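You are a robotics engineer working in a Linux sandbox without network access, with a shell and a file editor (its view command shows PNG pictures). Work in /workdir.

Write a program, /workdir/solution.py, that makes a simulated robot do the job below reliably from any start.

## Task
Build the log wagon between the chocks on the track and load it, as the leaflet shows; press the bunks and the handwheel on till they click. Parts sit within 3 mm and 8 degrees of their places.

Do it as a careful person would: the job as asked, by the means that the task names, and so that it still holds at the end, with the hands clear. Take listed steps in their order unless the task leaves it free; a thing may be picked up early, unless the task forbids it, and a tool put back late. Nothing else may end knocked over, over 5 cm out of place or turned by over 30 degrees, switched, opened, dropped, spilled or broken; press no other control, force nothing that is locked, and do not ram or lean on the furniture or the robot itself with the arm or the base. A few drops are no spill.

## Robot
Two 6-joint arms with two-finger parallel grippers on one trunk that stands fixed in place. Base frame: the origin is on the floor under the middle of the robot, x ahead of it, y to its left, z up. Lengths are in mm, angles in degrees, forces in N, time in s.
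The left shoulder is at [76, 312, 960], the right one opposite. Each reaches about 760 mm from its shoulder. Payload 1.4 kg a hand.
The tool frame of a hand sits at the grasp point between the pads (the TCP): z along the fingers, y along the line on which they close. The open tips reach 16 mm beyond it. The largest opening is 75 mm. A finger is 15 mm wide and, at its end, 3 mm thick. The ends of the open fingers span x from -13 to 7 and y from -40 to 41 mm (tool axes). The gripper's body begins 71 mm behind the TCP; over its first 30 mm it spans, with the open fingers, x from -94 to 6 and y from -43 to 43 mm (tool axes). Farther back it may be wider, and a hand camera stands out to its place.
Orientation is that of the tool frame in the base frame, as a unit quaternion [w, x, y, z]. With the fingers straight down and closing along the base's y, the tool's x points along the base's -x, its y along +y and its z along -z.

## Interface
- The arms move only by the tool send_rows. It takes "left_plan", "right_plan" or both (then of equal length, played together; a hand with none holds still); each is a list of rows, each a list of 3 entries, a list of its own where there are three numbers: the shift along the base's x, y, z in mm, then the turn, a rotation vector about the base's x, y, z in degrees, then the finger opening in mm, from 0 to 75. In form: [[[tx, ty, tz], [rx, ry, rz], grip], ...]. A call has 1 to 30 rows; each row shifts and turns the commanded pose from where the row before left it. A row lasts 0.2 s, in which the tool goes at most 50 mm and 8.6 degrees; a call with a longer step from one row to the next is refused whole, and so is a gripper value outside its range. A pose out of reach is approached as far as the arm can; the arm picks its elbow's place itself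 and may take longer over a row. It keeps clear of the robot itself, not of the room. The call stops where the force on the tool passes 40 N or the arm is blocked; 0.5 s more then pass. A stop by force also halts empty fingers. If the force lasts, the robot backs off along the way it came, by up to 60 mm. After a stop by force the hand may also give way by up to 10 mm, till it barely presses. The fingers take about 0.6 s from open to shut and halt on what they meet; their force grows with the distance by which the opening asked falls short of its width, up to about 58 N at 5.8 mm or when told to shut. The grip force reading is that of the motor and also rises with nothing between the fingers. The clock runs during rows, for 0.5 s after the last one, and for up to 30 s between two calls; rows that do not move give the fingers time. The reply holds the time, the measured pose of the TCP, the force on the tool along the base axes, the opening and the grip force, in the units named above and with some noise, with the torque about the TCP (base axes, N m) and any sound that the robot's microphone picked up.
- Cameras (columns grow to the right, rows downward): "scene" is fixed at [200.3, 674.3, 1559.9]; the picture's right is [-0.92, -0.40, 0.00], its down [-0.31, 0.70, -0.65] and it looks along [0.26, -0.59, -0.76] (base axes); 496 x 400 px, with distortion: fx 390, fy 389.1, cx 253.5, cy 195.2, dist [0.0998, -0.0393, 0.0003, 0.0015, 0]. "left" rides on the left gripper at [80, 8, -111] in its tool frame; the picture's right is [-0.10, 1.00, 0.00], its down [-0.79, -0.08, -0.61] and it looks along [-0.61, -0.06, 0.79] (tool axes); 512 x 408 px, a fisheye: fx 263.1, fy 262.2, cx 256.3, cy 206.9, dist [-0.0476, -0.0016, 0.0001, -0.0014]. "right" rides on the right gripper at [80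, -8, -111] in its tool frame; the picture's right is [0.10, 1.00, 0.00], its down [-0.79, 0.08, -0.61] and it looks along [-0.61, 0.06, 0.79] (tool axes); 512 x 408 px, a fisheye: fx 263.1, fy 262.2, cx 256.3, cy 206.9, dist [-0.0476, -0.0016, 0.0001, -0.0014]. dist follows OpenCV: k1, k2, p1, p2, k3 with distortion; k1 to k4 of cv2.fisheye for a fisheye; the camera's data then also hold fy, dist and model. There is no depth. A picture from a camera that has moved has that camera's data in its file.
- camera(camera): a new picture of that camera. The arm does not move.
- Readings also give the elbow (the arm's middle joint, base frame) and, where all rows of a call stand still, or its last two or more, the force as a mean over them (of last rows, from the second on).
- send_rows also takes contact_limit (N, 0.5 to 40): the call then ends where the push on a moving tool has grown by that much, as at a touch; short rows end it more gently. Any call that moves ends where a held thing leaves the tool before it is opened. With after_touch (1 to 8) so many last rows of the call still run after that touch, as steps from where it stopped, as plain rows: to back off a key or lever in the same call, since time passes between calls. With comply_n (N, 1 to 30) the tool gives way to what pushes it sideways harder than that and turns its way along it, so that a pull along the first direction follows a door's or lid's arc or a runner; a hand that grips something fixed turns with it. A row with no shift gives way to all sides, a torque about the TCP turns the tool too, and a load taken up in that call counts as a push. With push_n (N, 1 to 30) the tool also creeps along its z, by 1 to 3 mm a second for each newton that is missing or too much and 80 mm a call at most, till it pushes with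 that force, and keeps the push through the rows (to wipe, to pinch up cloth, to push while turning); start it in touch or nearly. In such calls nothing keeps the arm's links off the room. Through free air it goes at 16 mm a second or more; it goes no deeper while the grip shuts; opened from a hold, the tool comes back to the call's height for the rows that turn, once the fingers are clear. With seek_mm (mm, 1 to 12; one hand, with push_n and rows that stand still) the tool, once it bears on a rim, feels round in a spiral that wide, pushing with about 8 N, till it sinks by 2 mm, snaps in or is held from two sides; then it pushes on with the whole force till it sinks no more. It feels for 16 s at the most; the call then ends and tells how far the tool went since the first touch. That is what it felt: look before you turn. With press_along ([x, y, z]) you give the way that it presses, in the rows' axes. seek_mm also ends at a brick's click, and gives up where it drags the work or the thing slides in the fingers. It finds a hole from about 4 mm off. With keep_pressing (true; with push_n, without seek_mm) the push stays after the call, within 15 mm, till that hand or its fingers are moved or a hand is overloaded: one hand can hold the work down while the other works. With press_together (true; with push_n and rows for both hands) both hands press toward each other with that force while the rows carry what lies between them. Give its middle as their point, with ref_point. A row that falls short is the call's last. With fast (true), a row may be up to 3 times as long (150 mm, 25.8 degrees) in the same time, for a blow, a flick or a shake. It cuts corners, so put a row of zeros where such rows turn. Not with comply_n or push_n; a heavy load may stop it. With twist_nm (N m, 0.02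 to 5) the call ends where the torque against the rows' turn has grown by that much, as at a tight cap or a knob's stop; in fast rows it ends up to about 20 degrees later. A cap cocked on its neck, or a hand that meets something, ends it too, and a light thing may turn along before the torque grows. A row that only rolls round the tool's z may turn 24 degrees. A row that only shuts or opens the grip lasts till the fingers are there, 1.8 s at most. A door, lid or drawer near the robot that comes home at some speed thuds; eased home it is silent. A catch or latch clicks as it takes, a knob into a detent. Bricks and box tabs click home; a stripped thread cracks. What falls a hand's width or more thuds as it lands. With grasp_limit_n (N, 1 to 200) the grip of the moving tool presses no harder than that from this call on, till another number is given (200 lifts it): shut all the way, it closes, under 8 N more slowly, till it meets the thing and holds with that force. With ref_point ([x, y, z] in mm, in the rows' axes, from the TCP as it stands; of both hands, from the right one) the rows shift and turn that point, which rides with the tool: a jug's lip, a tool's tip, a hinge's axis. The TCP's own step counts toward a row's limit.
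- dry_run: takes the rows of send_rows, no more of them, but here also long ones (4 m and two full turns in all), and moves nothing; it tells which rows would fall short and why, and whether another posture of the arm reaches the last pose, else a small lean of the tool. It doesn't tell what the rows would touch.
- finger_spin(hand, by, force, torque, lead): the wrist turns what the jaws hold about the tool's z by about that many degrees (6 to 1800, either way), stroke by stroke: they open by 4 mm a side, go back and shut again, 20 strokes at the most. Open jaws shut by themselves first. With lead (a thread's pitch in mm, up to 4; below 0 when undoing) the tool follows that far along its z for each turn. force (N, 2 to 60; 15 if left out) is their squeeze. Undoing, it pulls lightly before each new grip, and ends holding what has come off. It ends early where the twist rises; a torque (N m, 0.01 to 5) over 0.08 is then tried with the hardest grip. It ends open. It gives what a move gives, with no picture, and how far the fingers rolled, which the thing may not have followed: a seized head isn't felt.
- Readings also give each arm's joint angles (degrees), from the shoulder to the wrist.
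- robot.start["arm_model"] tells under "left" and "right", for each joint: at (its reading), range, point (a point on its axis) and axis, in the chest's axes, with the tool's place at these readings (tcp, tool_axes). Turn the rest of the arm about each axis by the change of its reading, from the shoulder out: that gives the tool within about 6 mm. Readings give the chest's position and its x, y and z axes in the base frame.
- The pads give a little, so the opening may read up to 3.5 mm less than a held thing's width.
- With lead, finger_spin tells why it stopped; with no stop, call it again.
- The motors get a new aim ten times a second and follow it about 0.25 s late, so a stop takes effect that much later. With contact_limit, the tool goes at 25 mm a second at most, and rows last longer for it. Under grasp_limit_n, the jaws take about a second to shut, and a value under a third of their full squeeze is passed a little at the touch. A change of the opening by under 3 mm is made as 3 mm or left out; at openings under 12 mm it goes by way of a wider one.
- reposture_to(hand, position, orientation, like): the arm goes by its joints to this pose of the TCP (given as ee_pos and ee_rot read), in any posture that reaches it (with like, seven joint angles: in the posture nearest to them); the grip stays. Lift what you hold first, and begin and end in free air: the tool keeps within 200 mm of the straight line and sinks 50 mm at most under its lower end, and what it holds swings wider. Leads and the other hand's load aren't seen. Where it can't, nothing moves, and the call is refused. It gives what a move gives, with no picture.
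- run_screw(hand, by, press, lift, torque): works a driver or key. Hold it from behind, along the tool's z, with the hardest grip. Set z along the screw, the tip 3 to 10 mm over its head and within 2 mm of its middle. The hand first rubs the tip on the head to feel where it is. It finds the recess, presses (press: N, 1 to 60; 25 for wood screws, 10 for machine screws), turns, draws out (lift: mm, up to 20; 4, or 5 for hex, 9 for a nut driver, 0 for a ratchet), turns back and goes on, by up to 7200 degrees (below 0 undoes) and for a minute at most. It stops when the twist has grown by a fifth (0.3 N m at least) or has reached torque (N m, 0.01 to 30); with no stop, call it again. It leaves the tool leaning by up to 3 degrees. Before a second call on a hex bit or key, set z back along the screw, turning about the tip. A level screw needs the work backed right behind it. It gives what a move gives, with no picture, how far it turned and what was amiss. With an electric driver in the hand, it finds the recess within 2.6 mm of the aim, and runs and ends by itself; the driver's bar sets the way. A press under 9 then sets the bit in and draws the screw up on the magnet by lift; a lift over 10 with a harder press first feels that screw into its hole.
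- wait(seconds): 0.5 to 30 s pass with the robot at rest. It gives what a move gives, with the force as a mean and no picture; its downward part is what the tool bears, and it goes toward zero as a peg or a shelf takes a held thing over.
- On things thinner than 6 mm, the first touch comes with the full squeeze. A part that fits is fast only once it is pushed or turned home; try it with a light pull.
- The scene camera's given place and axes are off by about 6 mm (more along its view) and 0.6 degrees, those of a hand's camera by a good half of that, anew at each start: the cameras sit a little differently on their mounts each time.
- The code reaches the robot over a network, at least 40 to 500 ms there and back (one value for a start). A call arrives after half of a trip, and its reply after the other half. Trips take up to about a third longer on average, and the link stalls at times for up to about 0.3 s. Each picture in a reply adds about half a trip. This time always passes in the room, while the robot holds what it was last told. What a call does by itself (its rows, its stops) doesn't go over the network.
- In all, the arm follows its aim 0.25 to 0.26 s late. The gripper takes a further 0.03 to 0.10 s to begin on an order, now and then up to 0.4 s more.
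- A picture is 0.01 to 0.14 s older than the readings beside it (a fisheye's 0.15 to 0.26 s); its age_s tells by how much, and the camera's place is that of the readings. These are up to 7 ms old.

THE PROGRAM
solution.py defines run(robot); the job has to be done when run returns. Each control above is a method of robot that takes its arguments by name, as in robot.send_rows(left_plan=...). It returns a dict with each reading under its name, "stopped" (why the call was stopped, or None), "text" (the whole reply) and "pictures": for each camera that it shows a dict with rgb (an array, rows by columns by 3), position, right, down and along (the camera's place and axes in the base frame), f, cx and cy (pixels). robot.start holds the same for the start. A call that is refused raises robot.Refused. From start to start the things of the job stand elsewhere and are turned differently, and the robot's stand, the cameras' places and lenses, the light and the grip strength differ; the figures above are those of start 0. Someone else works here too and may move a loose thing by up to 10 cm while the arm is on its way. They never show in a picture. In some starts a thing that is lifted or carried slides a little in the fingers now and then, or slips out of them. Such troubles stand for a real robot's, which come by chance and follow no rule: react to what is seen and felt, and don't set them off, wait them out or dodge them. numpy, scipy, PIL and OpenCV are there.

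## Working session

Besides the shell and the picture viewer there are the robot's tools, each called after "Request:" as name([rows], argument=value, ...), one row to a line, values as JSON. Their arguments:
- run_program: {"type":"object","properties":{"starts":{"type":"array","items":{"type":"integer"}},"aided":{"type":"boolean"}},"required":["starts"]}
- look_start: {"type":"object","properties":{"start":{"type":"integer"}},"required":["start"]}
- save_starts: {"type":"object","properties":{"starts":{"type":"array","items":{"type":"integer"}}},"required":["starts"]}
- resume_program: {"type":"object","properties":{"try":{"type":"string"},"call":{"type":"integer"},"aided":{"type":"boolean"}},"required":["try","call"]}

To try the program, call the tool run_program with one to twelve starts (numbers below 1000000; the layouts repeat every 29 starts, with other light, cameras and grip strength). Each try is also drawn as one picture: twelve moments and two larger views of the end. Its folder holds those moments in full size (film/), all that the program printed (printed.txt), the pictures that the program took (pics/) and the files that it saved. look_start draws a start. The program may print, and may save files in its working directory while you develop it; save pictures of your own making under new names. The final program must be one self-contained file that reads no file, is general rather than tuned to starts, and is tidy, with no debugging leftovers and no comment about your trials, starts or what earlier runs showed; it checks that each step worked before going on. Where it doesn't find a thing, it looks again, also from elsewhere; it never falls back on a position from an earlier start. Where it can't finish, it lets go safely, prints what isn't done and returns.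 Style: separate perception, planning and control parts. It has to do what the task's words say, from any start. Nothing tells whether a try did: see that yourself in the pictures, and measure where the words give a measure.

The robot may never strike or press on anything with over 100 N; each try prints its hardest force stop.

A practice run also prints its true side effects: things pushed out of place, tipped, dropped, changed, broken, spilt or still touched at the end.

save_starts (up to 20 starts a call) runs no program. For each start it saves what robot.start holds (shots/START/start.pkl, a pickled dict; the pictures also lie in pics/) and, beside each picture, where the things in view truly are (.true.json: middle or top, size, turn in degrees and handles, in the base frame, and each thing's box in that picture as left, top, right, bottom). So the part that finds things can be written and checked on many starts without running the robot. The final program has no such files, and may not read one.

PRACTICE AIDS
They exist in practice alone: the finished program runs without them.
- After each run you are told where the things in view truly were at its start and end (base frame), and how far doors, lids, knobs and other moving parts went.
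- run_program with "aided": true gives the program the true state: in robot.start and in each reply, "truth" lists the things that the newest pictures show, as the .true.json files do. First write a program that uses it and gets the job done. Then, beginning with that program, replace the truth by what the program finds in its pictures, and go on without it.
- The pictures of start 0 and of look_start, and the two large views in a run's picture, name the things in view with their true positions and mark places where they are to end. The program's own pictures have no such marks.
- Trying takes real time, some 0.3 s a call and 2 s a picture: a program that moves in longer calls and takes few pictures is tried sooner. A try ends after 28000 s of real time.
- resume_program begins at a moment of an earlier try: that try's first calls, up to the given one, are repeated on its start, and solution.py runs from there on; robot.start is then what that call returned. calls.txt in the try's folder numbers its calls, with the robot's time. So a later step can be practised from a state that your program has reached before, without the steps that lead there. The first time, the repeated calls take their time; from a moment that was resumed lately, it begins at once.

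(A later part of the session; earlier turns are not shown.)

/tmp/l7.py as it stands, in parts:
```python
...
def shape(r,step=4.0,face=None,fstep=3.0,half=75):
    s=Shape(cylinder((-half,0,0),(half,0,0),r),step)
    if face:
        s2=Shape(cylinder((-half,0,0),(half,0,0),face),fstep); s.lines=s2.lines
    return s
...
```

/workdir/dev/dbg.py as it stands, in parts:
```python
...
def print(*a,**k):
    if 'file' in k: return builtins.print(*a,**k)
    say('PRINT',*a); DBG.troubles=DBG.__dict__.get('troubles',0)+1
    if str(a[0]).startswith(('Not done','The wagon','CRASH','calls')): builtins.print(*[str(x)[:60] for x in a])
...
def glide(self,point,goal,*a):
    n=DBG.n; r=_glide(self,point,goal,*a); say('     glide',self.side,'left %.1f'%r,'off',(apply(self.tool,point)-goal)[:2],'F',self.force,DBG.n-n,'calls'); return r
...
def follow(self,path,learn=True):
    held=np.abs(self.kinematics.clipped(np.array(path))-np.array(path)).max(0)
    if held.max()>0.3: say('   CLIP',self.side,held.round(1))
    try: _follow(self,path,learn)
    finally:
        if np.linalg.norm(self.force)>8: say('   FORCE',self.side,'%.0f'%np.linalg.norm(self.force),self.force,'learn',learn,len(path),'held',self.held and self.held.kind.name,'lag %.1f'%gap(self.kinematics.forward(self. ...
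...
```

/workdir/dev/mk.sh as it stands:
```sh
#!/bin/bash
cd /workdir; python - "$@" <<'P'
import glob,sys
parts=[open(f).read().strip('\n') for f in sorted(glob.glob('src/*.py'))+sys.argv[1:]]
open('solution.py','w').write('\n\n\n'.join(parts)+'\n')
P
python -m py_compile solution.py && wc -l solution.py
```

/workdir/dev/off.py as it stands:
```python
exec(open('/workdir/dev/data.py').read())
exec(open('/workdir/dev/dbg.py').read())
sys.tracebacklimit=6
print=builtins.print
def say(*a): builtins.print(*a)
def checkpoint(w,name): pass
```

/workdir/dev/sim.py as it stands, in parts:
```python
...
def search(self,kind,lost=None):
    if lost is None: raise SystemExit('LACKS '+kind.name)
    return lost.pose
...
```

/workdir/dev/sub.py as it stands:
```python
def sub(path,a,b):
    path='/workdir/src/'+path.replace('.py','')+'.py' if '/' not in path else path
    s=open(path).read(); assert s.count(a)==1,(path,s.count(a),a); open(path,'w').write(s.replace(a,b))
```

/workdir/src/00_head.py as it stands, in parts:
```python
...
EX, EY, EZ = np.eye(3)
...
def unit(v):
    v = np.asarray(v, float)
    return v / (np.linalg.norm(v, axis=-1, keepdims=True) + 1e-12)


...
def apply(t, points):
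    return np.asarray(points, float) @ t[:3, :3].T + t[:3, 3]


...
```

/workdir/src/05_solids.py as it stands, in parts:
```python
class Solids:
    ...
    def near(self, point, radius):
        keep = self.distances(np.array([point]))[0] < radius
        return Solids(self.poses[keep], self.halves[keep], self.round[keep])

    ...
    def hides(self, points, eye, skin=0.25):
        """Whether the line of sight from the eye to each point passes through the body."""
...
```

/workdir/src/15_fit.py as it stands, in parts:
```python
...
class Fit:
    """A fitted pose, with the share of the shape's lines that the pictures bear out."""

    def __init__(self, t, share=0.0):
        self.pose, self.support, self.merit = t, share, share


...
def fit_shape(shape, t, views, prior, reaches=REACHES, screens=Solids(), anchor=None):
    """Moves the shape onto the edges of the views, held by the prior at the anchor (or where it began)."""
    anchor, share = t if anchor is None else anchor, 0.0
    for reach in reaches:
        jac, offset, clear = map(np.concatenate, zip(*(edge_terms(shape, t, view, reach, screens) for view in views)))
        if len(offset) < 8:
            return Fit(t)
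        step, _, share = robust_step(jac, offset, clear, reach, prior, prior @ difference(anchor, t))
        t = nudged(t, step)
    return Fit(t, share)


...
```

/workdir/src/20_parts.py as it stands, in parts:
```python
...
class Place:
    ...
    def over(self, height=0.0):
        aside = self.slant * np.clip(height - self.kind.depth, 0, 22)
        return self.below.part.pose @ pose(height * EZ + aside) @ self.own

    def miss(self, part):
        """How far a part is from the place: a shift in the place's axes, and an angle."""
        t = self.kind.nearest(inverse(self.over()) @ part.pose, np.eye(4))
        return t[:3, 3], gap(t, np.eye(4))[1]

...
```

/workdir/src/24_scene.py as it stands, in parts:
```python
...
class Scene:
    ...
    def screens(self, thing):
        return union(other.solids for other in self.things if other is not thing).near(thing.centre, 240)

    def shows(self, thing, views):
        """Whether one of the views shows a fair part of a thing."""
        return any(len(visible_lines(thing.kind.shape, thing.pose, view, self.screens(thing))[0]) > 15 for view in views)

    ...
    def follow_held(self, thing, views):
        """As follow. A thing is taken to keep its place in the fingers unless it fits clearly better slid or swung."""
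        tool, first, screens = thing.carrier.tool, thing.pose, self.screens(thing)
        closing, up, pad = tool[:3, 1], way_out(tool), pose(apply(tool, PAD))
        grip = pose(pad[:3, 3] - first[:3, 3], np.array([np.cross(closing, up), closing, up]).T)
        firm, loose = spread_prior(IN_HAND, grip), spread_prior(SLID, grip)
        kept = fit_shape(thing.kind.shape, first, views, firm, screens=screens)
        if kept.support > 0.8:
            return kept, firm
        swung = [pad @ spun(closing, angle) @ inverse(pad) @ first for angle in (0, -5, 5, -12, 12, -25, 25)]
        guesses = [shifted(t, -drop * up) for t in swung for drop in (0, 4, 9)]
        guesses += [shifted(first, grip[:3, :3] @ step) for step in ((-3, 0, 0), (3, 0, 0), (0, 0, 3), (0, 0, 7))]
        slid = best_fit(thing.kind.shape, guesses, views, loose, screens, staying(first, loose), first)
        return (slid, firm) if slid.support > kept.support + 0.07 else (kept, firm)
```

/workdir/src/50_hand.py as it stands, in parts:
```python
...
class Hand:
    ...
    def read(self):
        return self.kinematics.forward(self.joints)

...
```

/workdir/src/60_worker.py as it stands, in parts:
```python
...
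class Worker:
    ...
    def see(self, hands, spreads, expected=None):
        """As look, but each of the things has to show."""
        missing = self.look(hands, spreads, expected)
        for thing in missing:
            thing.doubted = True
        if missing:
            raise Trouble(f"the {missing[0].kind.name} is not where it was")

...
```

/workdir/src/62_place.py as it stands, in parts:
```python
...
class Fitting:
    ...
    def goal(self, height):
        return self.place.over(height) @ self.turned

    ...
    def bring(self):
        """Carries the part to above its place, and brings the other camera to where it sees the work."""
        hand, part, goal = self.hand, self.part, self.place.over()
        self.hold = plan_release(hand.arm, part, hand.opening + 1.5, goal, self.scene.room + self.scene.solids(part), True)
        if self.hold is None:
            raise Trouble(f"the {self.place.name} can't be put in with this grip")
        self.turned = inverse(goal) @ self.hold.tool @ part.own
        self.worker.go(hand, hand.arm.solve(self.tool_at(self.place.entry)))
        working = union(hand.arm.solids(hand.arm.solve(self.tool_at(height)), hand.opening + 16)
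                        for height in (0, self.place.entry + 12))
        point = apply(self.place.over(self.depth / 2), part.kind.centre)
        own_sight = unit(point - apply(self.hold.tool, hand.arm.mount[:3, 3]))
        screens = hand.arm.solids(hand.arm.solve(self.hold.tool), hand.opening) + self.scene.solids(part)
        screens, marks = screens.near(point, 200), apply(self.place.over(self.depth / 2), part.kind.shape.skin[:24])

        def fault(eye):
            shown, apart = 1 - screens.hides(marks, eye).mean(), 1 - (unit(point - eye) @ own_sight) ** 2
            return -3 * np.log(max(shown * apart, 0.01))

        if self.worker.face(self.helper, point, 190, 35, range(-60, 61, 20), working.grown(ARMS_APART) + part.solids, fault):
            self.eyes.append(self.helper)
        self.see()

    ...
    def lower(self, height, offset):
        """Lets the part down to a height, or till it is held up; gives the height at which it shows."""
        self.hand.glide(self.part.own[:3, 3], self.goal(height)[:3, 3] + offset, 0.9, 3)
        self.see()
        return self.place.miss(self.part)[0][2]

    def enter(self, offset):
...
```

```bash
cd /workdir; cat > dev/lowstat.py <<'E'
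import sys,glob,re,numpy as np,collections
out=collections.defaultdict(list)
for d in sorted(sum((glob.glob(f'/workdir/runs/{r}_*') for r in sys.argv[1:]),[])):
    try: L=open(d+'/log.txt').read().split('\n')
    except: continue
    g=None; name=None
    for l in L:
        m=re.search(r'PLAN (?:\w+ )?(stake|wheelset|frame|coupler|bunk|handwheel|log)\b',l)
        if m: name=m.group(1)
        m=re.search(r'glide \w+ left (-?[\d.]+) off \[([^\]]*)\] F \[([^\]]*)\] (\d+)',l)
        if m: g=(float(m.group(1)),float(m.group(3).split()[2]),int(m.group(4)))
        m=re.search(r' lower ([\d.]+) \[([^\]]*)\]',l)
        if m and g: h=float(m.group(1)); out[name].append((d[-3:],l.split()[0][1:],h,h+g[0],float(m.group(2).split()[2]),g[1],g[2]))
depth=dict(stake=9,wheelset=8,frame=14,coupler=7,bunk=8,handwheel=7,log=10)
for k,v in out.items():
    D=depth[k]; first=[r for r in v if r[2]>2.1]; sec=[r for r in v if r[2]<=2.1]
    print(k,len(first),len(sec),'kin-seen sd %.1f'%np.std([r[3]-r[4] for r in v]))
    print('  1st held up (run call kin seen F):',' | '.join('%s %s %.1f %.1f %.0f'%(r[0],r[1],r[3]-D,r[4]-D,r[5]) for r in first if max(r[3],r[4])>D-1.8 and (k=='stake' or min(r[3],r[4])<D-1.8)))
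    print('  2nd held up:',' | '.join('%s %s %.1f %.1f %.0f'%(r[0],r[1],r[3]-D,r[4]-D,r[5]) for r in sec if max(r[3],r[4])>D-2.8))
E
python dev/lowstat.py 074 076 077 | cut -c1-1100
```

```text
wheelset 72 72 kin-seen sd 0.5
  1st held up (run call kin seen F): 
  2nd held up: 
frame 36 36 kin-seen sd 0.6
  1st held up (run call kin seen F): 
  2nd held up: 
coupler 92 83 kin-seen sd 1.0
  1st held up (run call kin seen F): 152 523 -2.4 -1.0 2 | 184 361 -3.6 -1.0 2 | 184 407 -3.5 -1.4 3 | 210 478 -2.8 -1.7 3 | 230 315 -3.5 -1.0 3 | 240 263 -3.6 -1.2 3 | 240 408 -1.6 -1.9 1 | 247 249 -4.4 -0.5 2
  2nd held up: 
bunk 75 0 kin-seen sd 0.9
  1st held up (run call kin seen F): 174 412 -3.1 -0.7 11 | 181 589 -2.7 -0.3 10 | 184 593 -2.1 -1.2 7 | 185 612 -2.9 -0.8 7 | 193 540 -2.4 1.2 4 | 198 581 -2.3 -1.1 6 | 241 356 -2.3 -0.6 7 | 249 416 -3.0 -0.8 6 | 249 472 -2.6 -0.6 10 | 253 475 -2.3 -0.3 4 | 254 489 -1.9 -1.5 2 | 256 587 -3.0 -0.9 10 | 258 450 -2.6 -1.2 10
  2nd held up: 
handwheel 56 38 kin-seen sd 1.2
  1st held up (run call kin seen F): 184 757 -2.9 0.3 2 | 184 811 -3.3 -0.9 4 | 184 850 -3.4 0.2 2 | 185 673 -3.3 1.2 2 | 185 695 -3.4 1.3 2 | 254 679 -3.3 1.0 4 | 254 705 -4.0 -0.8 6 | 257 640 -3.4 0.6 2
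  2nd held up: 
stake 162 144 kin-seen sd 1.0
  1st held up (run call kin seen F): 152 855 -2.1 -1.5 2 | 152 921 -1.4 0.3 4 | 164 835 1.7 0.7 2 | 177 902 1.1 0.2 4 | 193 697 0.7 0.4 2 | 197 871 3.3 2.8 2 | 230 759 -1.1 0.4 7 | 231 715 0.6 0.7 5 | 231 733 -1.2 0.3 5 | 234 718 0.6 1.1 8 | 236 568 0.0 0.5 6 | 241 687 0.7 1.3 4 | 244 713 0.0 0.5 2 | 245 758 -4.0 -1.0 1 | 248 694 1.0 0.9 3 | 253 784 -1.7 0.0 8 | 254 1002 -1.8 0.5 11 | 257 896 -0.6 0.8 8
  2nd held up: 
log 110 115 kin-seen sd 0.6
  1st held up (run call kin seen F): 222 1031 -3.6 -1.6 -2
  2nd held up: 241 887 -2.6 -2.7 2
```

```bash
cd /workdir; grep -v stake /tmp/hf.txt | cut -c1-120; grep -n "Fit(" src/*.py | cut -c1-140; python - <<'E'
exec(open('/workdir/dev/sub.py').read())
sub('15_fit','''    """A fitted pose, with the share of the shape's lines that the pictures bear out."""

    def __init__(self, t, share=0.0):
        self.pose, self.support, self.merit = t, share, share
''','''    """A fitted pose, with how many of the shape's lines show and the share of them that the pictures bear out."""

    def __init__(self, t, share=0.0, lines=1):
        self.pose, self.support, self.merit, self.lines = t, share, share, lines
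''')
sub('15_fit','''    return Fit(t, share)
''','''    return Fit(t, share, len(offset))
''')
sub('24_scene','''        """As follow. A thing is taken to keep its place in the fingers unless it fits clearly better slid or swung."""
''','''        """As follow. A thing is taken to keep its place in the fingers unless it fits clearly better slid or swung.

        Lines that a slide takes out of sight count against it."""
''')
sub('24_scene','''        return (slid, firm) if slid.support > kept.support + 0.07 else (kept, firm)''',
'''        return (slid, firm) if slid.support * min(slid.lines / kept.lines, 1) > kept.support + 0.07 else (kept, firm)''')
sub('62_place','''        """Lets the part down to a height, or till it is held up; gives the height at which it shows."""
        self.hand.glide(self.part.own[:3, 3], self.goal(height)[:3, 3] + offset, 0.9, 3)
        self.see()
        return self.place.miss(self.part)[0][2]
''','''        """Lets the part down to a height, or till it is held up; gives the height down to which it is both felt and seen."""
        felt = height + self.hand.glide(self.part.own[:3, 3], self.goal(height)[:3, 3] + offset, 0.9, 3)
        self.see()
        return max(felt, self.place.miss(self.part)[0][2])
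''')
sub('62_place','''        screens, marks = screens.near(point, 200), apply(self.place.over(self.depth / 2), part.kind.shape.skin[:24])

        def fault(eye):
            shown, apart = 1 - screens.hides(marks, eye).mean(), 1 - (unit(point - eye) @ own_sight) ** 2
            return -3 * np.log(max(shown * apart, 0.01))
''','''        screens, marks = screens.near(point, 200), apply(self.place.over(self.depth / 2), part.kind.shape.skin[:24])
        mouth = apply(self.place.over(self.depth + 3), 4 * np.array([EX, -EX, EY, -EY, EZ]))

        def fault(eye):
            shown = (1 - screens.hides(marks, eye).mean()) * (1 - 0.6 * screens.hides(mouth, eye).mean())
            return -3 * np.log(max(shown * (1 - (unit(point - eye) @ own_sight) ** 2), 0.01))
''')
E
dev/mk.sh dev/dbg.py; cat dev/sim.py | head -60; cat dev/simall.sh; wc -l /tmp/cps.txt
```

```text
231 400 bunk 1 [ 1.2 -1.9 -1.4] kept 0.65=40/56 (own 40/56) slid 0.79=48/55 (own 48/55)
241 394 bunk 2 [ 0.9  0.1 -3.3] kept 0.48=99/202 (own 53/90) slid 0.66=138/203 (own 75/90)
230 167 frame 2 [-0.2 -0.4 -6.3] kept 0.27=240/884 (own 77/401) slid 0.75=690/911 (own 322/416)
250 211 frame 2 [-0.  -0.2 -2.8] kept 0.41=400/960 (own 155/380) slid 0.68=675/990 (own 283/390)
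240 701 handwh 2 [ 1.1 -2.8 -0.8] kept 0.47=100/209 (own 68/124) slid 0.56=124/216 (own 69/123)
231 936 log 2 [-1.1 -3.   1.2] kept 0.47=95/197 (own 25/57) slid 0.67=136/199 (own 41/58)
244 921 log 2 [ 0.9  0.7 -2.8] kept 0.56=108/187 (own 64/122) slid 0.61=117/186 (own 65/121)
246 1126 log 2 [ 0.3 -0.3 -2.6] kept 0.45=61/131 (own 41/64) slid 0.72=99/132 (own 45/65)
257 1055 log 2 [-0.   0.1  2.8] kept 0.44=71/157 (own 48/91) slid 0.62=101/157 (own 53/91)
src/15_fit.py:107:            return Fit(t)
src/15_fit.py:110:    return Fit(t, share)
src/22_find.py:266:        fit = refine(kind, t, near, others) if len(near) >= 2 else Fit(t)
3390 solution.py
# offline dry run of the job with perfect hands:  python dev/sim.py RUNDIR/cp.pkl [v]
exec(open('/workdir/dev/off.py').read())
VERB='v' in sys.argv[2:]
LINES=[]
def say(*a):
    s=' '.join(str(x) for x in a)
    if VERB or s.startswith(('PLAN','PRINT','!!')) or 'PLAN squeeze' in s: builtins.print(s[:190],flush=True)
def print(*a): say('PRINT',*a)
def put(hand,q):
    t=hand.kinematics.forward(q); r=hand.link.reading
    r[hand.side+'_ee_pos']=t[:3,3]; x,y,z,w_=Rotation.from_matrix(t[:3,:3]).as_quat(); r[hand.side+'_ee_rot']=[w_,x,y,z]
    hand.last_joints=np.array(q); hand.aim=np.array(q); DBG.n+=1
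def follow(self,path,learn=True):
    sp=self.kinematics.spare(np.array(path)).min()
    if sp<-5: say('!! spare %.1f'%sp,self.side)
    put(self,path[-1])
Hand.follow=follow
def glide(self,point,goal,pace=1,push=4):
    self.line(shifted(self.tool,goal-apply(self.tool,point))); return 0.
Hand.glide=glide
def bear(self,point,force):
    if force:
        tool,points,axes=self.kinematics.chain(self.motors); q=self.motors-30*self.GIVE*np.cross(axes,apply(tool,point)-points)[:,2]/1000
        if np.abs(self.kinematics.within(q)-q).max()>1: say('!! strain clipped',self.side,(q-self.kinematics.within(q)).round())
        self.link.clicks+=1
Hand.bear=bear; Hand.feel_in=lambda s:None
def set_opening(self,opening):
    self.asked_opening=float(opening); self.link.reading[self.side+'_opening']=opening if opening else getattr(DBG,'width',0); DBG.width=0; return self.opening
Hand.set_opening=set_opening
_take=Worker.grasp
def take(self,hand,thing,hold,*a):
    hand.set_opening(hold.opening); so=hand.set_opening
    def s2(o,force=None):
        if o==0: DBG.width=hold.grip.width-1.5
        return so(o)
    hand.set_opening=s2
    try: return _take(self,hand,thing,hold,*a)
    finally: del hand.set_opening
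Worker.grasp=take
Worker.look=lambda s,*a,**k: []
_face=Worker.face
def face(self,hand,*a,**k):
    r=_face(self,hand,*a,**k)
    if not r: say('!! no view for',hand.side)
    return r
Worker.face=face
_plan_path2=plan_path
def plan_path(*a,**k):
    t0=time.process_time(); r=_plan_path2(*a,**k)
    if time.process_time()-t0>4: say('!! slow path %.0fs'%(time.process_time()-t0),r is not None)
    return r
Job.work_on=_work_on
RNG=np.random.default_rng(int(os.environ.get('SEED',0)))
def look(self,hands,spreads=None,expected=None):
    for t,sp in (spreads or {}).items():
        if sp is PUSHED: t.pose=nudged(t.pose,np.r_[RNG.normal(size=2)*2,0,0,0,RNG.normal()*0.2])
    return []
Worker.look=look
def search(self,kind,lost=None):
    if lost is None: raise SystemExit('LACKS '+kind.name)
#!/bin/bash
cd /workdir; export OMP_NUM_THREADS=1 OPENBLAS_NUM_THREADS=1
cat ${1:-/tmp/cps.txt} | xargs -P2 -I{} bash -c 'n=$(echo {} | sed -E "s/.*start([0-9]+).*/\1/"); timeout 400 python dev/sim.py {} > /tmp/sim/$n.txt 2>&1'
24 /tmp/cps.txt
```

Request:
run_program(starts=[260,271,273,274,275,276,277,278,279,280,281,282])

```text
start 260: the program ran to its end; ended at 2439 s after 1259 calls; force stops 0; side effects: none; picture: runs/083_start260/film.png
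truly, at the start (base frame, mm): wheelset middle [273.0, -214.0, 768.0], turned 117.0 degrees; wheelset middle [312.0, -295.0, 768.0], turned -88.0 degrees; wagon frame middle [385.0, 296.0, 785.0], turned 3.0 degrees; knuckle coupler middle [421.0, 211.0, 756.0], turned -87.0 degrees; knuckle coupler middle [687.0, 251.0, 748.0], turned -25.0 degrees; stake middle [268.0, 202.0, 783.0], turned -87.0 degrees; stake middle [305.0, 204.0, 783.0], turned -87.0 degrees; stake middle [342.0, 206.0, 783.0], turned -87.0 degrees; stake middle [379.0, 208.0, 783.0], turned -87.0 degrees; log middle [509.0, -304.0, 765.0], turned -88.0 degrees; log middle [453.0, -306.0, 765.0], turned -88.0 degrees; log middle [397.0, -307.0, 765.0], turned -88.0 degrees; log bunk middle [314.0, -349.0, 757.0], turned -88.0 degrees; log bunk middle [225.0, -327.0, 751.0], turned 14.0 degrees; brake handwheel middle [528.0, 198.0, 756.0], turned -88.0 degrees; wheel and log board middle [395.0, -307.0, 748.0], turned -88.0 degrees
truly, at the end (base frame, mm): wheelset middle [436.0, -52.0, 784.0], turned 90.0 degrees; wheelset middle [436.0, 52.0, 784.0], turned -90.0 degrees; wagon frame middle [435.0, 0.0, 810.0], turned -90.0 degrees; knuckle coupler middle [436.0, 126.0, 803.0], turned 90.0 degrees; knuckle coupler middle [435.0, -126.0, 803.0], turned -90.0 degrees; stake middle [400.0, -52.0, 850.0], turned 28.0 degrees; stake middle [400.0, 52.0, 850.0], turned 127.0 degrees; stake middle [470.0, -52.0, 850.0], turned -100.0 degrees; stake middle [471.0, 52.0, 850.0], turned 88.0 degrees; log middle [420.0, -1.0, 845.0], turned 89.0 degrees; log middle [435.0, 0.0, 870.0], turned 89.0 degrees; log middle [450.0, 0.0, 845.0], turned -91.0 degrees; log bunk middle [435.0, 52.0, 823.0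], turned -89.0 degrees; log bunk middle [435.0, -52.0, 823.0], turned -90.0 degrees; brake handwheel middle [409.0, -98.0, 845.0], turned -102.0 degrees; wheel and log board middle [394.0, -307.0, 748.0], turned -88.0 degrees
The wagon is built and loaded.
calls 1259 cpu 344

start 271: the program ran to its end; ended at 2073 s after 1148 calls; force stops 0; side effects: none; picture: runs/083_start271/film.png
truly, at the start (base frame, mm): wheelset middle [468.0, -58.0, 764.0], turned -158.0 degrees; wheelset middle [458.0, -162.0, 768.0], turned -94.0 degrees; wagon frame middle [534.0, 418.0, 785.0], turned -6.0 degrees; knuckle coupler middle [556.0, 327.0, 756.0], turned -96.0 degrees; knuckle coupler middle [622.0, 309.0, 756.0], turned 129.0 degrees; stake middle [403.0, 344.0, 783.0], turned -96.0 degrees; stake middle [440.0, 340.0, 783.0], turned -96.0 degrees; stake middle [477.0, 336.0, 783.0], turned -96.0 degrees; stake middle [514.0, 332.0, 783.0], turned -96.0 degrees; log middle [652.0, -189.0, 765.0], turned -94.0 degrees; log middle [597.0, -185.0, 765.0], turned -94.0 degrees; log middle [541.0, -181.0, 765.0], turned -94.0 degrees; log bunk middle [377.0, -110.0, 751.0], turned 171.0 degrees; log bunk middle [451.0, -263.0, 757.0], turned -94.0 degrees; brake handwheel middle [791.0, 355.0, 748.0], turned 89.0 degrees; wagon frame board middle [530.0, 378.0, 752.0], turned -96.0 degrees
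truly, at the end (base frame, mm): wheelset middle [585.0, 152.0, 784.0], turned -89.0 degrees; wheelset middle [585.0, 48.0, 784.0], turned -90.0 degrees; wagon frame middle [584.0, 101.0, 810.0], turned -89.0 degrees; knuckle coupler middle [586.0, -25.0, 803.0], turned -89.0 degrees; knuckle coupler middle [583.0, 226.0, 803.0], turned 91.0 degrees; stake middle [619.0, 153.0, 850.0], turned -39.0 degrees; stake middle [549.0, 152.0, 850.0], turned -169.0 degrees; stake middle [550.0, 48.0, 850.0], turned -50.0 degrees; stake middle [621.0, 49.0, 850.0], turned -135.0 degrees; log middle [586.0, 100.0, 870.0], turned -90.0 degrees; log middle [601.0, 101.0, 845.0], turned 91.0 degrees; log middle [570.0, 100.0, 845.0], turned -90.0 degrees; log bunk middle [585.0, 49.0, 823.0], turned 91.0 degrees; log bunk middle [584.0, 152.0, 823.0], turned 91.0 degrees; brake handwheel middle [559.0, 2.0, 845.0], turned 79.0 degrees; wagon frame board middle [530.0, 378.0, 752.0], turned -96.0 degrees
The wagon is built and loaded.
calls 1148 cpu 266

start 273: the program ran to its end; ended at 1697 s after 1039 calls; force stops 0; side effects: none; picture: runs/083_start273/film.png
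truly, at the start (base frame, mm): wheelset middle [300.0, -108.0, 764.0], turned 79.0 degrees; wheelset middle [350.0, -179.0, 768.0], turned -93.0 degrees; wagon frame middle [445.0, 405.0, 785.0], turned 0.0 degrees; knuckle coupler middle [477.0, 318.0, 756.0], turned -90.0 degrees; knuckle coupler middle [709.0, 284.0, 748.0], turned 65.0 degrees; stake middle [323.0, 317.0, 783.0], turned -90.0 degrees; stake middle [360.0, 317.0, 783.0], turned -90.0 degrees; stake middle [397.0, 317.0, 783.0], turned -90.0 degrees; stake middle [434.0, 317.0, 783.0], turned -90.0 degrees; log middle [545.0, -204.0, 765.0], turned -93.0 degrees; log middle [489.0, -201.0, 765.0], turned -93.0 degrees; log middle [433.0, -198.0, 765.0], turned -93.0 degrees; log bunk middle [347.0, -233.0, 757.0], turned -93.0 degrees; log bunk middle [344.0, -281.0, 757.0], turned -93.0 degrees; brake handwheel middle [654.0, 329.0, 748.0], turned 120.0 degrees; wagon frame board middle [445.0, 365.0, 752.0], turned -90.0 degrees
truly, at the end (base frame, mm): wheelset middle [486.0, 48.0, 784.0], turned -90.0 degrees; wagon frame middle [486.0, 100.0, 810.0], turned -90.0 degrees; knuckle coupler middle [486.0, 226.0, 803.0], turned 90.0 degrees; knuckle coupler middle [486.0, -26.0, 803.0], turned -90.0 degrees; stake middle [521.0, 47.0, 850.0], turned -122.0 degrees; stake middle [451.0, 152.0, 850.0], turned 21.0 degrees; stake middle [451.0, 48.0, 850.0], turned -12.0 degrees; stake middle [521.0, 152.0, 850.0], turned 122.0 degrees; log middle [485.0, 99.0, 871.0], turned -90.0 degrees; log middle [470.0, 100.0, 845.0], turned -90.0 degrees; log middle [500.0, 99.0, 845.0], turned -90.0 degrees; log bunk middle [486.0, 48.0, 823.0], turned -90.0 degrees; log bunk middle [486.0, 152.0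, 823.0], turned -89.0 degrees; brake handwheel middle [460.0, 2.0, 845.0], turned 152.0 degrees; wagon frame board middle [445.0, 365.0, 752.0], turned -90.0 degrees; yellow duster middle [554.0, -412.0, 765.0], its own corners [[538.0, -449.0, 743.0], [430.0, -430.0, 747.0], [512.0, -416.0, 794.0], [672.0, -448.0, 744.0]], 27% lying open
The wagon is built and loaded.
calls 1039 cpu 244

start 274: the program ran to its end; ended at 1635 s after 1049 calls; force stops 0; side effects: none; picture: runs/083_start274/film.png
truly, at the start (base frame, mm): wheelset middle [392.0, -69.0, 764.0], turned 51.0 degrees; wheelset middle [411.0, -172.0, 768.0], turned -90.0 degrees; wagon frame middle [500.0, 412.0, 785.0], turned -4.0 degrees; knuckle coupler middle [449.0, 292.0, 756.0], turned 177.0 degrees; knuckle coupler middle [582.0, 283.0, 756.0], turned -40.0 degrees; stake middle [372.0, 333.0, 783.0], turned -94.0 degrees; stake middle [409.0, 330.0, 783.0], turned -94.0 degrees; stake middle [445.0, 328.0, 783.0], turned -94.0 degrees; stake middle [482.0, 325.0, 783.0], turned -94.0 degrees; log middle [607.0, -187.0, 765.0], turned -90.0 degrees; log middle [551.0, -186.0, 765.0], turned -90.0 degrees; log middle [495.0, -186.0, 765.0], turned -90.0 degrees; log bunk middle [411.0, -226.0, 757.0], turned -90.0 degrees; log bunk middle [371.0, -300.0, 756.0], turned -164.0 degrees; brake handwheel middle [647.0, 331.0, 750.0], turned 100.0 degrees; wagon frame board middle [497.0, 372.0, 752.0], turned -94.0 degrees
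truly, at the end (base frame, mm): wheelset middle [536.0, 48.0, 784.0], turned -90.0 degrees; wagon frame middle [537.0, 100.0, 810.0], turned -90.0 degrees; knuckle coupler middle [537.0, -26.0, 803.0], turned -90.0 degrees; knuckle coupler middle [536.0, 226.0, 803.0], turned 90.0 degrees; stake middle [501.0, 152.0, 850.0], turned -12.0 degrees; stake middle [572.0, 48.0, 850.0], turned -164.0 degrees; stake middle [501.0, 47.0, 850.0], turned 160.0 degrees; stake middle [572.0, 152.0, 850.0], turned -78.0 degrees; log middle [536.0, 100.0, 870.0], turned -90.0 degrees; log middle [520.0, 99.0, 845.0], turned -90.0 degrees; log middle [551.0, 100.0, 845.0], turned -90.0 degrees; log bunk middle [537.0, 48.0, 823.0], turned -90.0 degrees; log bunk middle [536.0, 152.0, 823.0], turned 90.0 degrees; brake handwheel middle [511.0, 2.0, 845.0], turned -140.0 degrees; wagon frame board middle [497.0, 372.0, 752.0], turned -94.0 degrees; yellow duster middle [604.0, -413.0, 765.0], its own corners [[588.0, -449.0, 743.0], [480.0, -430.0, 747.0], [562.0, -417.0, 794.0], [722.0, -449.0, 744.0]], 27% lying open
The wagon is built and loaded.
calls 1049 cpu 247

start 275: the program ran to its end; ended at 2179 s after 1209 calls; force stops 0; side effects: none; picture: runs/083_start275/film.png
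truly, at the start (base frame, mm): wheelset middle [394.0, 2.0, 764.0], turned 47.0 degrees; wheelset middle [386.0, -96.0, 768.0], turned -127.0 degrees; wagon frame middle [495.0, 455.0, 785.0], turned 0.0 degrees; knuckle coupler middle [502.0, 335.0, 756.0], turned 177.0 degrees; knuckle coupler middle [763.0, 411.0, 748.0], turned -2.0 degrees; stake middle [373.0, 367.0, 783.0], turned -90.0 degrees; stake middle [410.0, 367.0, 783.0], turned -90.0 degrees; stake middle [447.0, 367.0, 783.0], turned -90.0 degrees; stake middle [484.0, 367.0, 783.0], turned -90.0 degrees; log middle [603.0, -119.0, 765.0], turned -88.0 degrees; log middle [547.0, -120.0, 765.0], turned -88.0 degrees; log middle [492.0, -122.0, 765.0], turned -88.0 degrees; log bunk middle [409.0, -164.0, 757.0], turned -88.0 degrees; log bunk middle [389.0, -245.0, 755.0], turned -177.0 degrees; brake handwheel middle [598.0, 388.0, 756.0], turned 75.0 degrees; wagon frame board middle [495.0, 415.0, 752.0], turned -90.0 degrees
truly, at the end (base frame, mm): wheelset middle [536.0, 202.0, 784.0], turned 90.0 degrees; wheelset middle [536.0, 98.0, 784.0], turned -90.0 degrees; wagon frame middle [535.0, 150.0, 810.0], turned -90.0 degrees; knuckle coupler middle [536.0, 276.0, 803.0], turned 90.0 degrees; knuckle coupler middle [535.0, 24.0, 803.0], turned -90.0 degrees; stake middle [570.0, 98.0, 850.0], turned -166.0 degrees; stake middle [571.0, 202.0, 850.0], turned 154.0 degrees; stake middle [500.0, 99.0, 850.0], turned -143.0 degrees; stake middle [500.0, 202.0, 850.0], turned -54.0 degrees; log middle [535.0, 150.0, 870.0], turned 90.0 degrees; log middle [520.0, 150.0, 845.0], turned -90.0 degrees; log middle [551.0, 151.0, 845.0], turned -90.0 degrees; log bunk middle [536.0, 98.0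, 823.0], turned -91.0 degrees; log bunk middle [535.0, 202.0, 823.0], turned -90.0 degrees; brake handwheel middle [510.0, 52.0, 845.0], turned 62.0 degrees; wagon frame board middle [496.0, 415.0, 752.0], turned -90.0 degrees
The wagon is built and loaded.
calls 1209 cpu 260

start 276: the program ran to its end; ended at 1884 s after 1122 calls; force stops 0; side effects: none; picture: runs/083_start276/film.png
truly, at the start (base frame, mm): wheelset middle [289.0, -5.0, 764.0], turned -138.0 degrees; wheelset middle [363.0, -111.0, 768.0], turned -90.0 degrees; wagon frame middle [418.0, 469.0, 785.0], turned -3.0 degrees; knuckle coupler middle [446.0, 380.0, 756.0], turned -93.0 degrees; knuckle coupler middle [519.0, 392.0, 756.0], turned 172.0 degrees; stake middle [292.0, 387.0, 783.0], turned -93.0 degrees; stake middle [329.0, 385.0, 783.0], turned -93.0 degrees; stake middle [366.0, 383.0, 783.0], turned -93.0 degrees; stake middle [403.0, 381.0, 783.0], turned -93.0 degrees; log middle [559.0, -125.0, 765.0], turned -90.0 degrees; log middle [503.0, -125.0, 765.0], turned -90.0 degrees; log middle [447.0, -125.0, 765.0], turned -90.0 degrees; log bunk middle [363.0, -165.0, 757.0], turned -90.0 degrees; log bunk middle [339.0, -245.0, 756.0], turned -22.0 degrees; brake handwheel middle [726.0, 409.0, 748.0], turned 170.0 degrees; wheel and log board middle [445.0, -125.0, 748.0], turned -90.0 degrees
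truly, at the end (base frame, mm): wheelset middle [486.0, 202.0, 784.0], turned -90.0 degrees; wheelset middle [486.0, 98.0, 784.0], turned -90.0 degrees; wagon frame middle [486.0, 150.0, 810.0], turned -90.0 degrees; knuckle coupler middle [487.0, 24.0, 803.0], turned -90.0 degrees; stake middle [450.0, 98.0, 850.0], turned -142.0 degrees; stake middle [450.0, 202.0, 850.0], turned 168.0 degrees; stake middle [522.0, 202.0, 850.0], turned 151.0 degrees; stake middle [522.0, 97.0, 850.0], turned -138.0 degrees; log middle [486.0, 149.0, 869.0], turned -90.0 degrees; log middle [469.0, 150.0, 845.0], turned -90.0 degrees; log middle [502.0, 151.0, 845.0], turned -91.0 degrees; log bunk middle [487.0, 98.0, 823.0], turned -91.0 degrees; log bunk middle [486.0, 202.0, 823.0], turned -90.0 degrees; brake handwheel middle [461.0, 52.0, 845.0], turned 111.0 degrees; wagon frame board middle [417.0, 429.0, 752.0], turned -93.0 degrees; yellow duster middle [554.0, -363.0, 765.0], its own corners [[538.0, -399.0, 743.0], [430.0, -381.0, 746.0], [511.0, -367.0, 794.0], [672.0, -399.0, 744.0]], 27% lying open
The wagon is built and loaded.
calls 1122 cpu 243

start 277: the program ran to its end; ended at 1633 s after 980 calls; force stops 0; side effects: none; picture: runs/083_start277/film.png
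truly, at the start (base frame, mm): wheelset middle [320.0, -204.0, 764.0], turned 95.0 degrees; wheelset middle [319.0, -279.0, 764.0], turned 80.0 degrees; wagon frame middle [424.0, 309.0, 785.0], turned 7.0 degrees; knuckle coupler middle [466.0, 226.0, 756.0], turned -83.0 degrees; knuckle coupler middle [657.0, 303.0, 748.0], turned -95.0 degrees; stake middle [314.0, 207.0, 783.0], turned -83.0 degrees; stake middle [350.0, 211.0, 783.0], turned -83.0 degrees; stake middle [387.0, 216.0, 783.0], turned -83.0 degrees; stake middle [424.0, 220.0, 783.0], turned -83.0 degrees; log middle [567.0, -304.0, 765.0], turned -92.0 degrees; log middle [511.0, -302.0, 765.0], turned -92.0 degrees; log middle [455.0, -300.0, 765.0], turned -92.0 degrees; log bunk middle [385.0, -365.0, 757.0], turned -174.0 degrees; log bunk middle [308.0, -391.0, 757.0], turned 52.0 degrees; brake handwheel middle [604.0, 217.0, 748.0], turned -137.0 degrees; chocked track middle [485.0, 0.0, 758.0], turned -90.0 degrees
truly, at the end (base frame, mm): wheelset middle [485.0, 52.0, 784.0], turned 90.0 degrees; wheelset middle [485.0, -52.0, 784.0], turned 90.0 degrees; wagon frame middle [486.0, 0.0, 810.0], turned -90.0 degrees; knuckle coupler middle [486.0, 125.0, 803.0], turned 90.0 degrees; knuckle coupler middle [485.0, -126.0, 803.0], turned -90.0 degrees; stake middle [521.0, 51.0, 850.0], turned -93.0 degrees; stake middle [451.0, 52.0, 850.0], turned -67.0 degrees; stake middle [520.0, -53.0, 850.0], turned -174.0 degrees; stake middle [450.0, -52.0, 850.0], turned -30.0 degrees; log middle [485.0, 0.0, 870.0], turned 90.0 degrees; log middle [469.0, -1.0, 845.0], turned -90.0 degrees; log middle [501.0, -2.0, 845.0], turned 90.0 degrees; log bunk middle [486.0, 52.0, 823.0],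 turned -91.0 degrees; log bunk middle [485.0, -52.0, 823.0], turned 89.0 degrees; brake handwheel middle [459.0, -98.0, 845.0], turned -179.0 degrees; wheel and log board middle [453.0, -300.0, 748.0], turned -92.0 degrees
The wagon is built and loaded.
calls 980 cpu 248

start 278: the program ran to its end; ended at 1530 s after 1021 calls; force stops 0; side effects: none; picture: runs/083_start278/film.png
truly, at the start (base frame, mm): wheelset middle [297.0, -167.0, 764.0], turned -55.0 degrees; wheelset middle [315.0, -246.0, 764.0], turned -92.0 degrees; wagon frame middle [414.0, 368.0, 785.0], turned 3.0 degrees; knuckle coupler middle [356.0, 249.0, 756.0], turned -168.0 degrees; knuckle coupler middle [611.0, 233.0, 748.0], turned -71.0 degrees; stake middle [297.0, 274.0, 783.0], turned -87.0 degrees; stake middle [334.0, 276.0, 783.0], turned -87.0 degrees; stake middle [371.0, 277.0, 783.0], turned -87.0 degrees; stake middle [408.0, 279.0, 783.0], turned -87.0 degrees; log middle [566.0, -253.0, 765.0], turned -91.0 degrees; log middle [510.0, -251.0, 765.0], turned -91.0 degrees; log middle [454.0, -250.0, 765.0], turned -91.0 degrees; log bunk middle [368.0, -288.0, 757.0], turned -91.0 degrees; log bunk middle [367.0, -336.0, 757.0], turned -91.0 degrees; brake handwheel middle [692.0, 291.0, 748.0], turned -79.0 degrees; wheel and log board middle [452.0, -250.0, 748.0], turned -91.0 degrees
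truly, at the end (base frame, mm): wheelset middle [485.0, -2.0, 784.0], turned -90.0 degrees; wagon frame middle [485.0, 51.0, 810.0], turned -90.0 degrees; knuckle coupler middle [486.0, -75.0, 803.0], turned -89.0 degrees; stake middle [521.0, -1.0, 850.0], turned -75.0 degrees; stake middle [520.0, 103.0, 850.0], turned -75.0 degrees; stake middle [449.0, 103.0, 850.0], turned -78.0 degrees; stake middle [450.0, -1.0, 850.0], turned -10.0 degrees; log middle [485.0, 48.0, 870.0], turned 91.0 degrees; log middle [469.0, 50.0, 845.0], turned -89.0 degrees; log middle [501.0, 50.0, 845.0], turned -89.0 degrees; log bunk middle [486.0, -1.0, 823.0], turned -90.0 degrees; log bunk middle [485.0, 103.0, 823.0], turned -90.0 degrees; brake handwheel middle [460.0, -48.0, 845.0], turned 174.0 degrees; wagon frame board middle [417.0, 328.0, 752.0], turned -87.0 degrees; yellow duster middle [554.0, -463.0, 765.0], its own corners [[538.0, -499.0, 743.0], [430.0, -480.0, 747.0], [512.0, -467.0, 794.0], [672.0, -499.0, 744.0]], 27% lying open; wheel and log board middle [454.0, -250.0, 748.0], turned -91.0 degrees
The wagon is built and loaded.
calls 1021 cpu 239

start 279: the program ran to its end; ended at 1804 s after 1013 calls; force stops 0; side effects: none; picture: runs/083_start279/film.png
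truly, at the start (base frame, mm): wheelset middle [390.0, -72.0, 764.0], turned 178.0 degrees; wheelset middle [309.0, -293.0, 764.0], turned -33.0 degrees; wagon frame middle [429.0, 407.0, 785.0], turned -4.0 degrees; knuckle coupler middle [473.0, 332.0, 756.0], turned 136.0 degrees; knuckle coupler middle [641.0, 333.0, 748.0], turned -178.0 degrees; stake middle [301.0, 328.0, 783.0], turned -94.0 degrees; stake middle [338.0, 325.0, 783.0], turned -94.0 degrees; stake middle [375.0, 323.0, 783.0], turned -94.0 degrees; stake middle [412.0, 320.0, 783.0], turned -94.0 degrees; log middle [559.0, -175.0, 765.0], turned -90.0 degrees; log middle [503.0, -175.0, 765.0], turned -90.0 degrees; log middle [447.0, -175.0, 765.0], turned -90.0 degrees; log bunk middle [336.0, -207.0, 757.0], turned -94.0 degrees; log bunk middle [288.0, -140.0, 753.0], turned 3.0 degrees; brake handwheel middle [537.0, 272.0, 756.0], turned 179.0 degrees; wheel and log board middle [445.0, -175.0, 748.0], turned -90.0 degrees
truly, at the end (base frame, mm): wheelset middle [485.0, 48.0, 784.0], turned -90.0 degrees; wagon frame middle [486.0, 100.0, 810.0], turned -90.0 degrees; knuckle coupler middle [486.0, 226.0, 803.0], turned 90.0 degrees; knuckle coupler middle [486.0, -26.0, 803.0], turned -90.0 degrees; stake middle [451.0, 48.0, 850.0], turned -69.0 degrees; stake middle [451.0, 152.0, 850.0], turned -135.0 degrees; stake middle [521.0, 48.0, 850.0], turned -80.0 degrees; stake middle [521.0, 152.0, 850.0], turned -104.0 degrees; log middle [485.0, 98.0, 871.0], turned -90.0 degrees; log middle [471.0, 100.0, 845.0], turned -90.0 degrees; log middle [500.0, 99.0, 845.0], turned -90.0 degrees; log bunk middle [486.0, 152.0, 823.0], turned -90.0 degrees; log bunk middle [486.0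, 48.0, 823.0], turned -90.0 degrees; brake handwheel middle [460.0, 2.0, 845.0], turned 158.0 degrees; wagon frame board middle [427.0, 367.0, 752.0], turned -94.0 degrees; yellow duster middle [554.0, -413.0, 765.0], its own corners [[538.0, -449.0, 743.0], [430.0, -430.0, 747.0], [512.0, -417.0, 794.0], [672.0, -449.0, 744.0]], 27% lying open
The wagon is built and loaded.
calls 1013 cpu 221

start 280: the program ran to its end; ended at 1800 s after 1002 calls; force stops 0; side effects: none; picture: runs/083_start280/film.png
truly, at the start (base frame, mm): wheelset middle [421.0, -128.0, 764.0], turned 0.0 degrees; wheelset middle [458.0, -215.0, 768.0], turned -89.0 degrees; wagon frame middle [560.0, 365.0, 785.0], turned 2.0 degrees; knuckle coupler middle [586.0, 270.0, 756.0], turned 93.0 degrees; knuckle coupler middle [637.0, 292.0, 756.0], turned -86.0 degrees; stake middle [440.0, 273.0, 783.0], turned -88.0 degrees; stake middle [477.0, 274.0, 783.0], turned -88.0 degrees; stake middle [514.0, 275.0, 783.0], turned -88.0 degrees; stake middle [551.0, 277.0, 783.0], turned -88.0 degrees; log middle [655.0, -225.0, 765.0], turned -89.0 degrees; log middle [599.0, -226.0, 765.0], turned -89.0 degrees; log middle [543.0, -228.0, 765.0], turned -89.0 degrees; log bunk middle [459.0, -269.0, 757.0], turned -89.0 degrees; log bunk middle [416.0, -355.0, 755.0], turned 169.0 degrees; brake handwheel middle [679.0, 220.0, 748.0], turned 70.0 degrees; wagon frame board middle [561.0, 325.0, 752.0], turned -88.0 degrees
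truly, at the end (base frame, mm): wheelset middle [585.0, 102.0, 784.0], turned 91.0 degrees; wheelset middle [585.0, -2.0, 784.0], turned -89.0 degrees; wagon frame middle [585.0, 50.0, 810.0], turned -89.0 degrees; knuckle coupler middle [583.0, 176.0, 803.0], turned 91.0 degrees; knuckle coupler middle [587.0, -75.0, 803.0], turned -89.0 degrees; stake middle [621.0, -1.0, 850.0], turned -139.0 degrees; stake middle [551.0, -2.0, 850.0], turned -119.0 degrees; stake middle [619.0, 103.0, 850.0], turned -78.0 degrees; stake middle [549.0, 102.0, 850.0], turned -118.0 degrees; log middle [586.0, 51.0, 870.0], turned -89.0 degrees; log middle [571.0, 51.0, 845.0], turned 91.0 degrees; log middle [601.0, 49.0, 845.0], turned -89.0 degrees; log bunk middle [586.0, -2.0, 823.0], turned -90.0 degrees; log bunk middle [584.0, 102.0, 823.0], turned 91.0 degrees; brake handwheel middle [561.0, -48.0, 845.0], turned 53.0 degrees; wagon frame board middle [562.0, 325.0, 752.0], turned -88.0 degrees
The wagon is built and loaded.
calls 1002 cpu 236

start 281: the program ran to its end; ended at 1604 s after 985 calls; force stops 0; side effects: none; picture: runs/083_start281/film.png
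truly, at the start (base frame, mm): wheelset middle [356.0, -157.0, 768.0], turned -89.0 degrees; wheelset middle [357.0, -219.0, 768.0], turned -89.0 degrees; wagon frame middle [446.0, 364.0, 785.0], turned -3.0 degrees; knuckle coupler middle [478.0, 248.0, 756.0], turned 77.0 degrees; knuckle coupler middle [520.0, 273.0, 756.0], turned -93.0 degrees; stake middle [320.0, 283.0, 783.0], turned -93.0 degrees; stake middle [357.0, 281.0, 783.0], turned -93.0 degrees; stake middle [394.0, 279.0, 783.0], turned -93.0 degrees; stake middle [431.0, 277.0, 783.0], turned -93.0 degrees; log middle [553.0, -229.0, 765.0], turned -89.0 degrees; log middle [497.0, -230.0, 765.0], turned -89.0 degrees; log middle [441.0, -231.0, 765.0], turned -89.0 degrees; log bunk middle [356.0, -285.0, 757.0], turned -86.0 degrees; log bunk middle [297.0, -351.0, 753.0], turned -136.0 degrees; brake handwheel middle [736.0, 314.0, 748.0], turned -64.0 degrees; wheel and log board middle [439.0, -231.0, 748.0], turned -89.0 degrees
truly, at the end (base frame, mm): wheelset middle [484.0, 102.0, 784.0], turned -89.0 degrees; wheelset middle [485.0, -2.0, 784.0], turned -89.0 degrees; wagon frame middle [486.0, 50.0, 810.0], turned -89.0 degrees; knuckle coupler middle [487.0, -76.0, 803.0], turned -89.0 degrees; knuckle coupler middle [484.0, 176.0, 803.0], turned 91.0 degrees; stake middle [521.0, -2.0, 850.0], turned -110.0 degrees; stake middle [449.0, 101.0, 850.0], turned -66.0 degrees; stake middle [520.0, 103.0, 850.0], turned 162.0 degrees; stake middle [450.0, -2.0, 850.0], turned -170.0 degrees; log middle [485.0, 49.0, 869.0], turned -89.0 degrees; log middle [469.0, 48.0, 845.0], turned -89.0 degrees; log middle [502.0, 49.0, 845.0], turned -90.0 degrees; log bunk middle [485.0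, 102.0, 823.0], turned -89.0 degrees; log bunk middle [486.0, -2.0, 823.0], turned -90.0 degrees; brake handwheel middle [461.0, -48.0, 845.0], turned -134.0 degrees; wagon frame board middle [445.0, 324.0, 752.0], turned -93.0 degrees
The wagon is built and loaded.
calls 985 cpu 242

start 282: the program ran to its end; ended at 2378 s after 1160 calls; force stops 0; side effects: none; picture: runs/083_start282/film.png
truly, at the start (base frame, mm): wheelset middle [372.0, -42.0, 768.0], turned -56.0 degrees; wheelset middle [413.0, -127.0, 768.0], turned -91.0 degrees; wagon frame middle [465.0, 461.0, 785.0], turned 9.0 degrees; knuckle coupler middle [512.0, 368.0, 756.0], turned 142.0 degrees; knuckle coupler middle [722.0, 426.0, 748.0], turned -154.0 degrees; stake middle [359.0, 354.0, 783.0], turned -81.0 degrees; stake middle [395.0, 360.0, 783.0], turned -81.0 degrees; stake middle [432.0, 366.0, 783.0], turned -81.0 degrees; stake middle [468.0, 372.0, 783.0], turned -81.0 degrees; log middle [609.0, -143.0, 765.0], turned -91.0 degrees; log middle [553.0, -143.0, 765.0], turned -91.0 degrees; log middle [497.0, -142.0, 765.0], turned -91.0 degrees; log bunk middle [413.0, -181.0, 757.0], turned -91.0 degrees; log bunk middle [431.0, -247.0, 757.0], turned 83.0 degrees; brake handwheel middle [697.0, 482.0, 748.0], turned 138.0 degrees; wheel and log board middle [495.0, -142.0, 748.0], turned -91.0 degrees
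truly, at the end (base frame, mm): wheelset middle [535.0, 202.0, 784.0], turned 91.0 degrees; wheelset middle [536.0, 98.0, 784.0], turned -89.0 degrees; wagon frame middle [535.0, 150.0, 810.0], turned -89.0 degrees; knuckle coupler middle [534.0, 276.0, 803.0], turned 91.0 degrees; knuckle coupler middle [537.0, 24.0, 803.0], turned -89.0 degrees; stake middle [498.0, 201.0, 850.0], turned -80.0 degrees; stake middle [571.0, 99.0, 850.0], turned -74.0 degrees; stake middle [569.0, 202.0, 850.0], turned -44.0 degrees; stake middle [500.0, 97.0, 850.0], turned -164.0 degrees; log middle [535.0, 151.0, 869.0], turned -89.0 degrees; log middle [518.0, 149.0, 845.0], turned -89.0 degrees; log middle [551.0, 151.0, 845.0], turned -89.0 degrees; log bunk middle [536.0, 98.0, 823.0], turned -89.0 degrees; log bunk middle [535.0, 202.0, 823.0], turned 91.0 degrees; brake handwheel middle [510.0, 52.0, 845.0], turned 137.0 degrees; wagon frame board middle [472.0, 421.0, 752.0], turned -81.0 degrees
The wagon is built and loaded.
calls 1160 cpu 247
```

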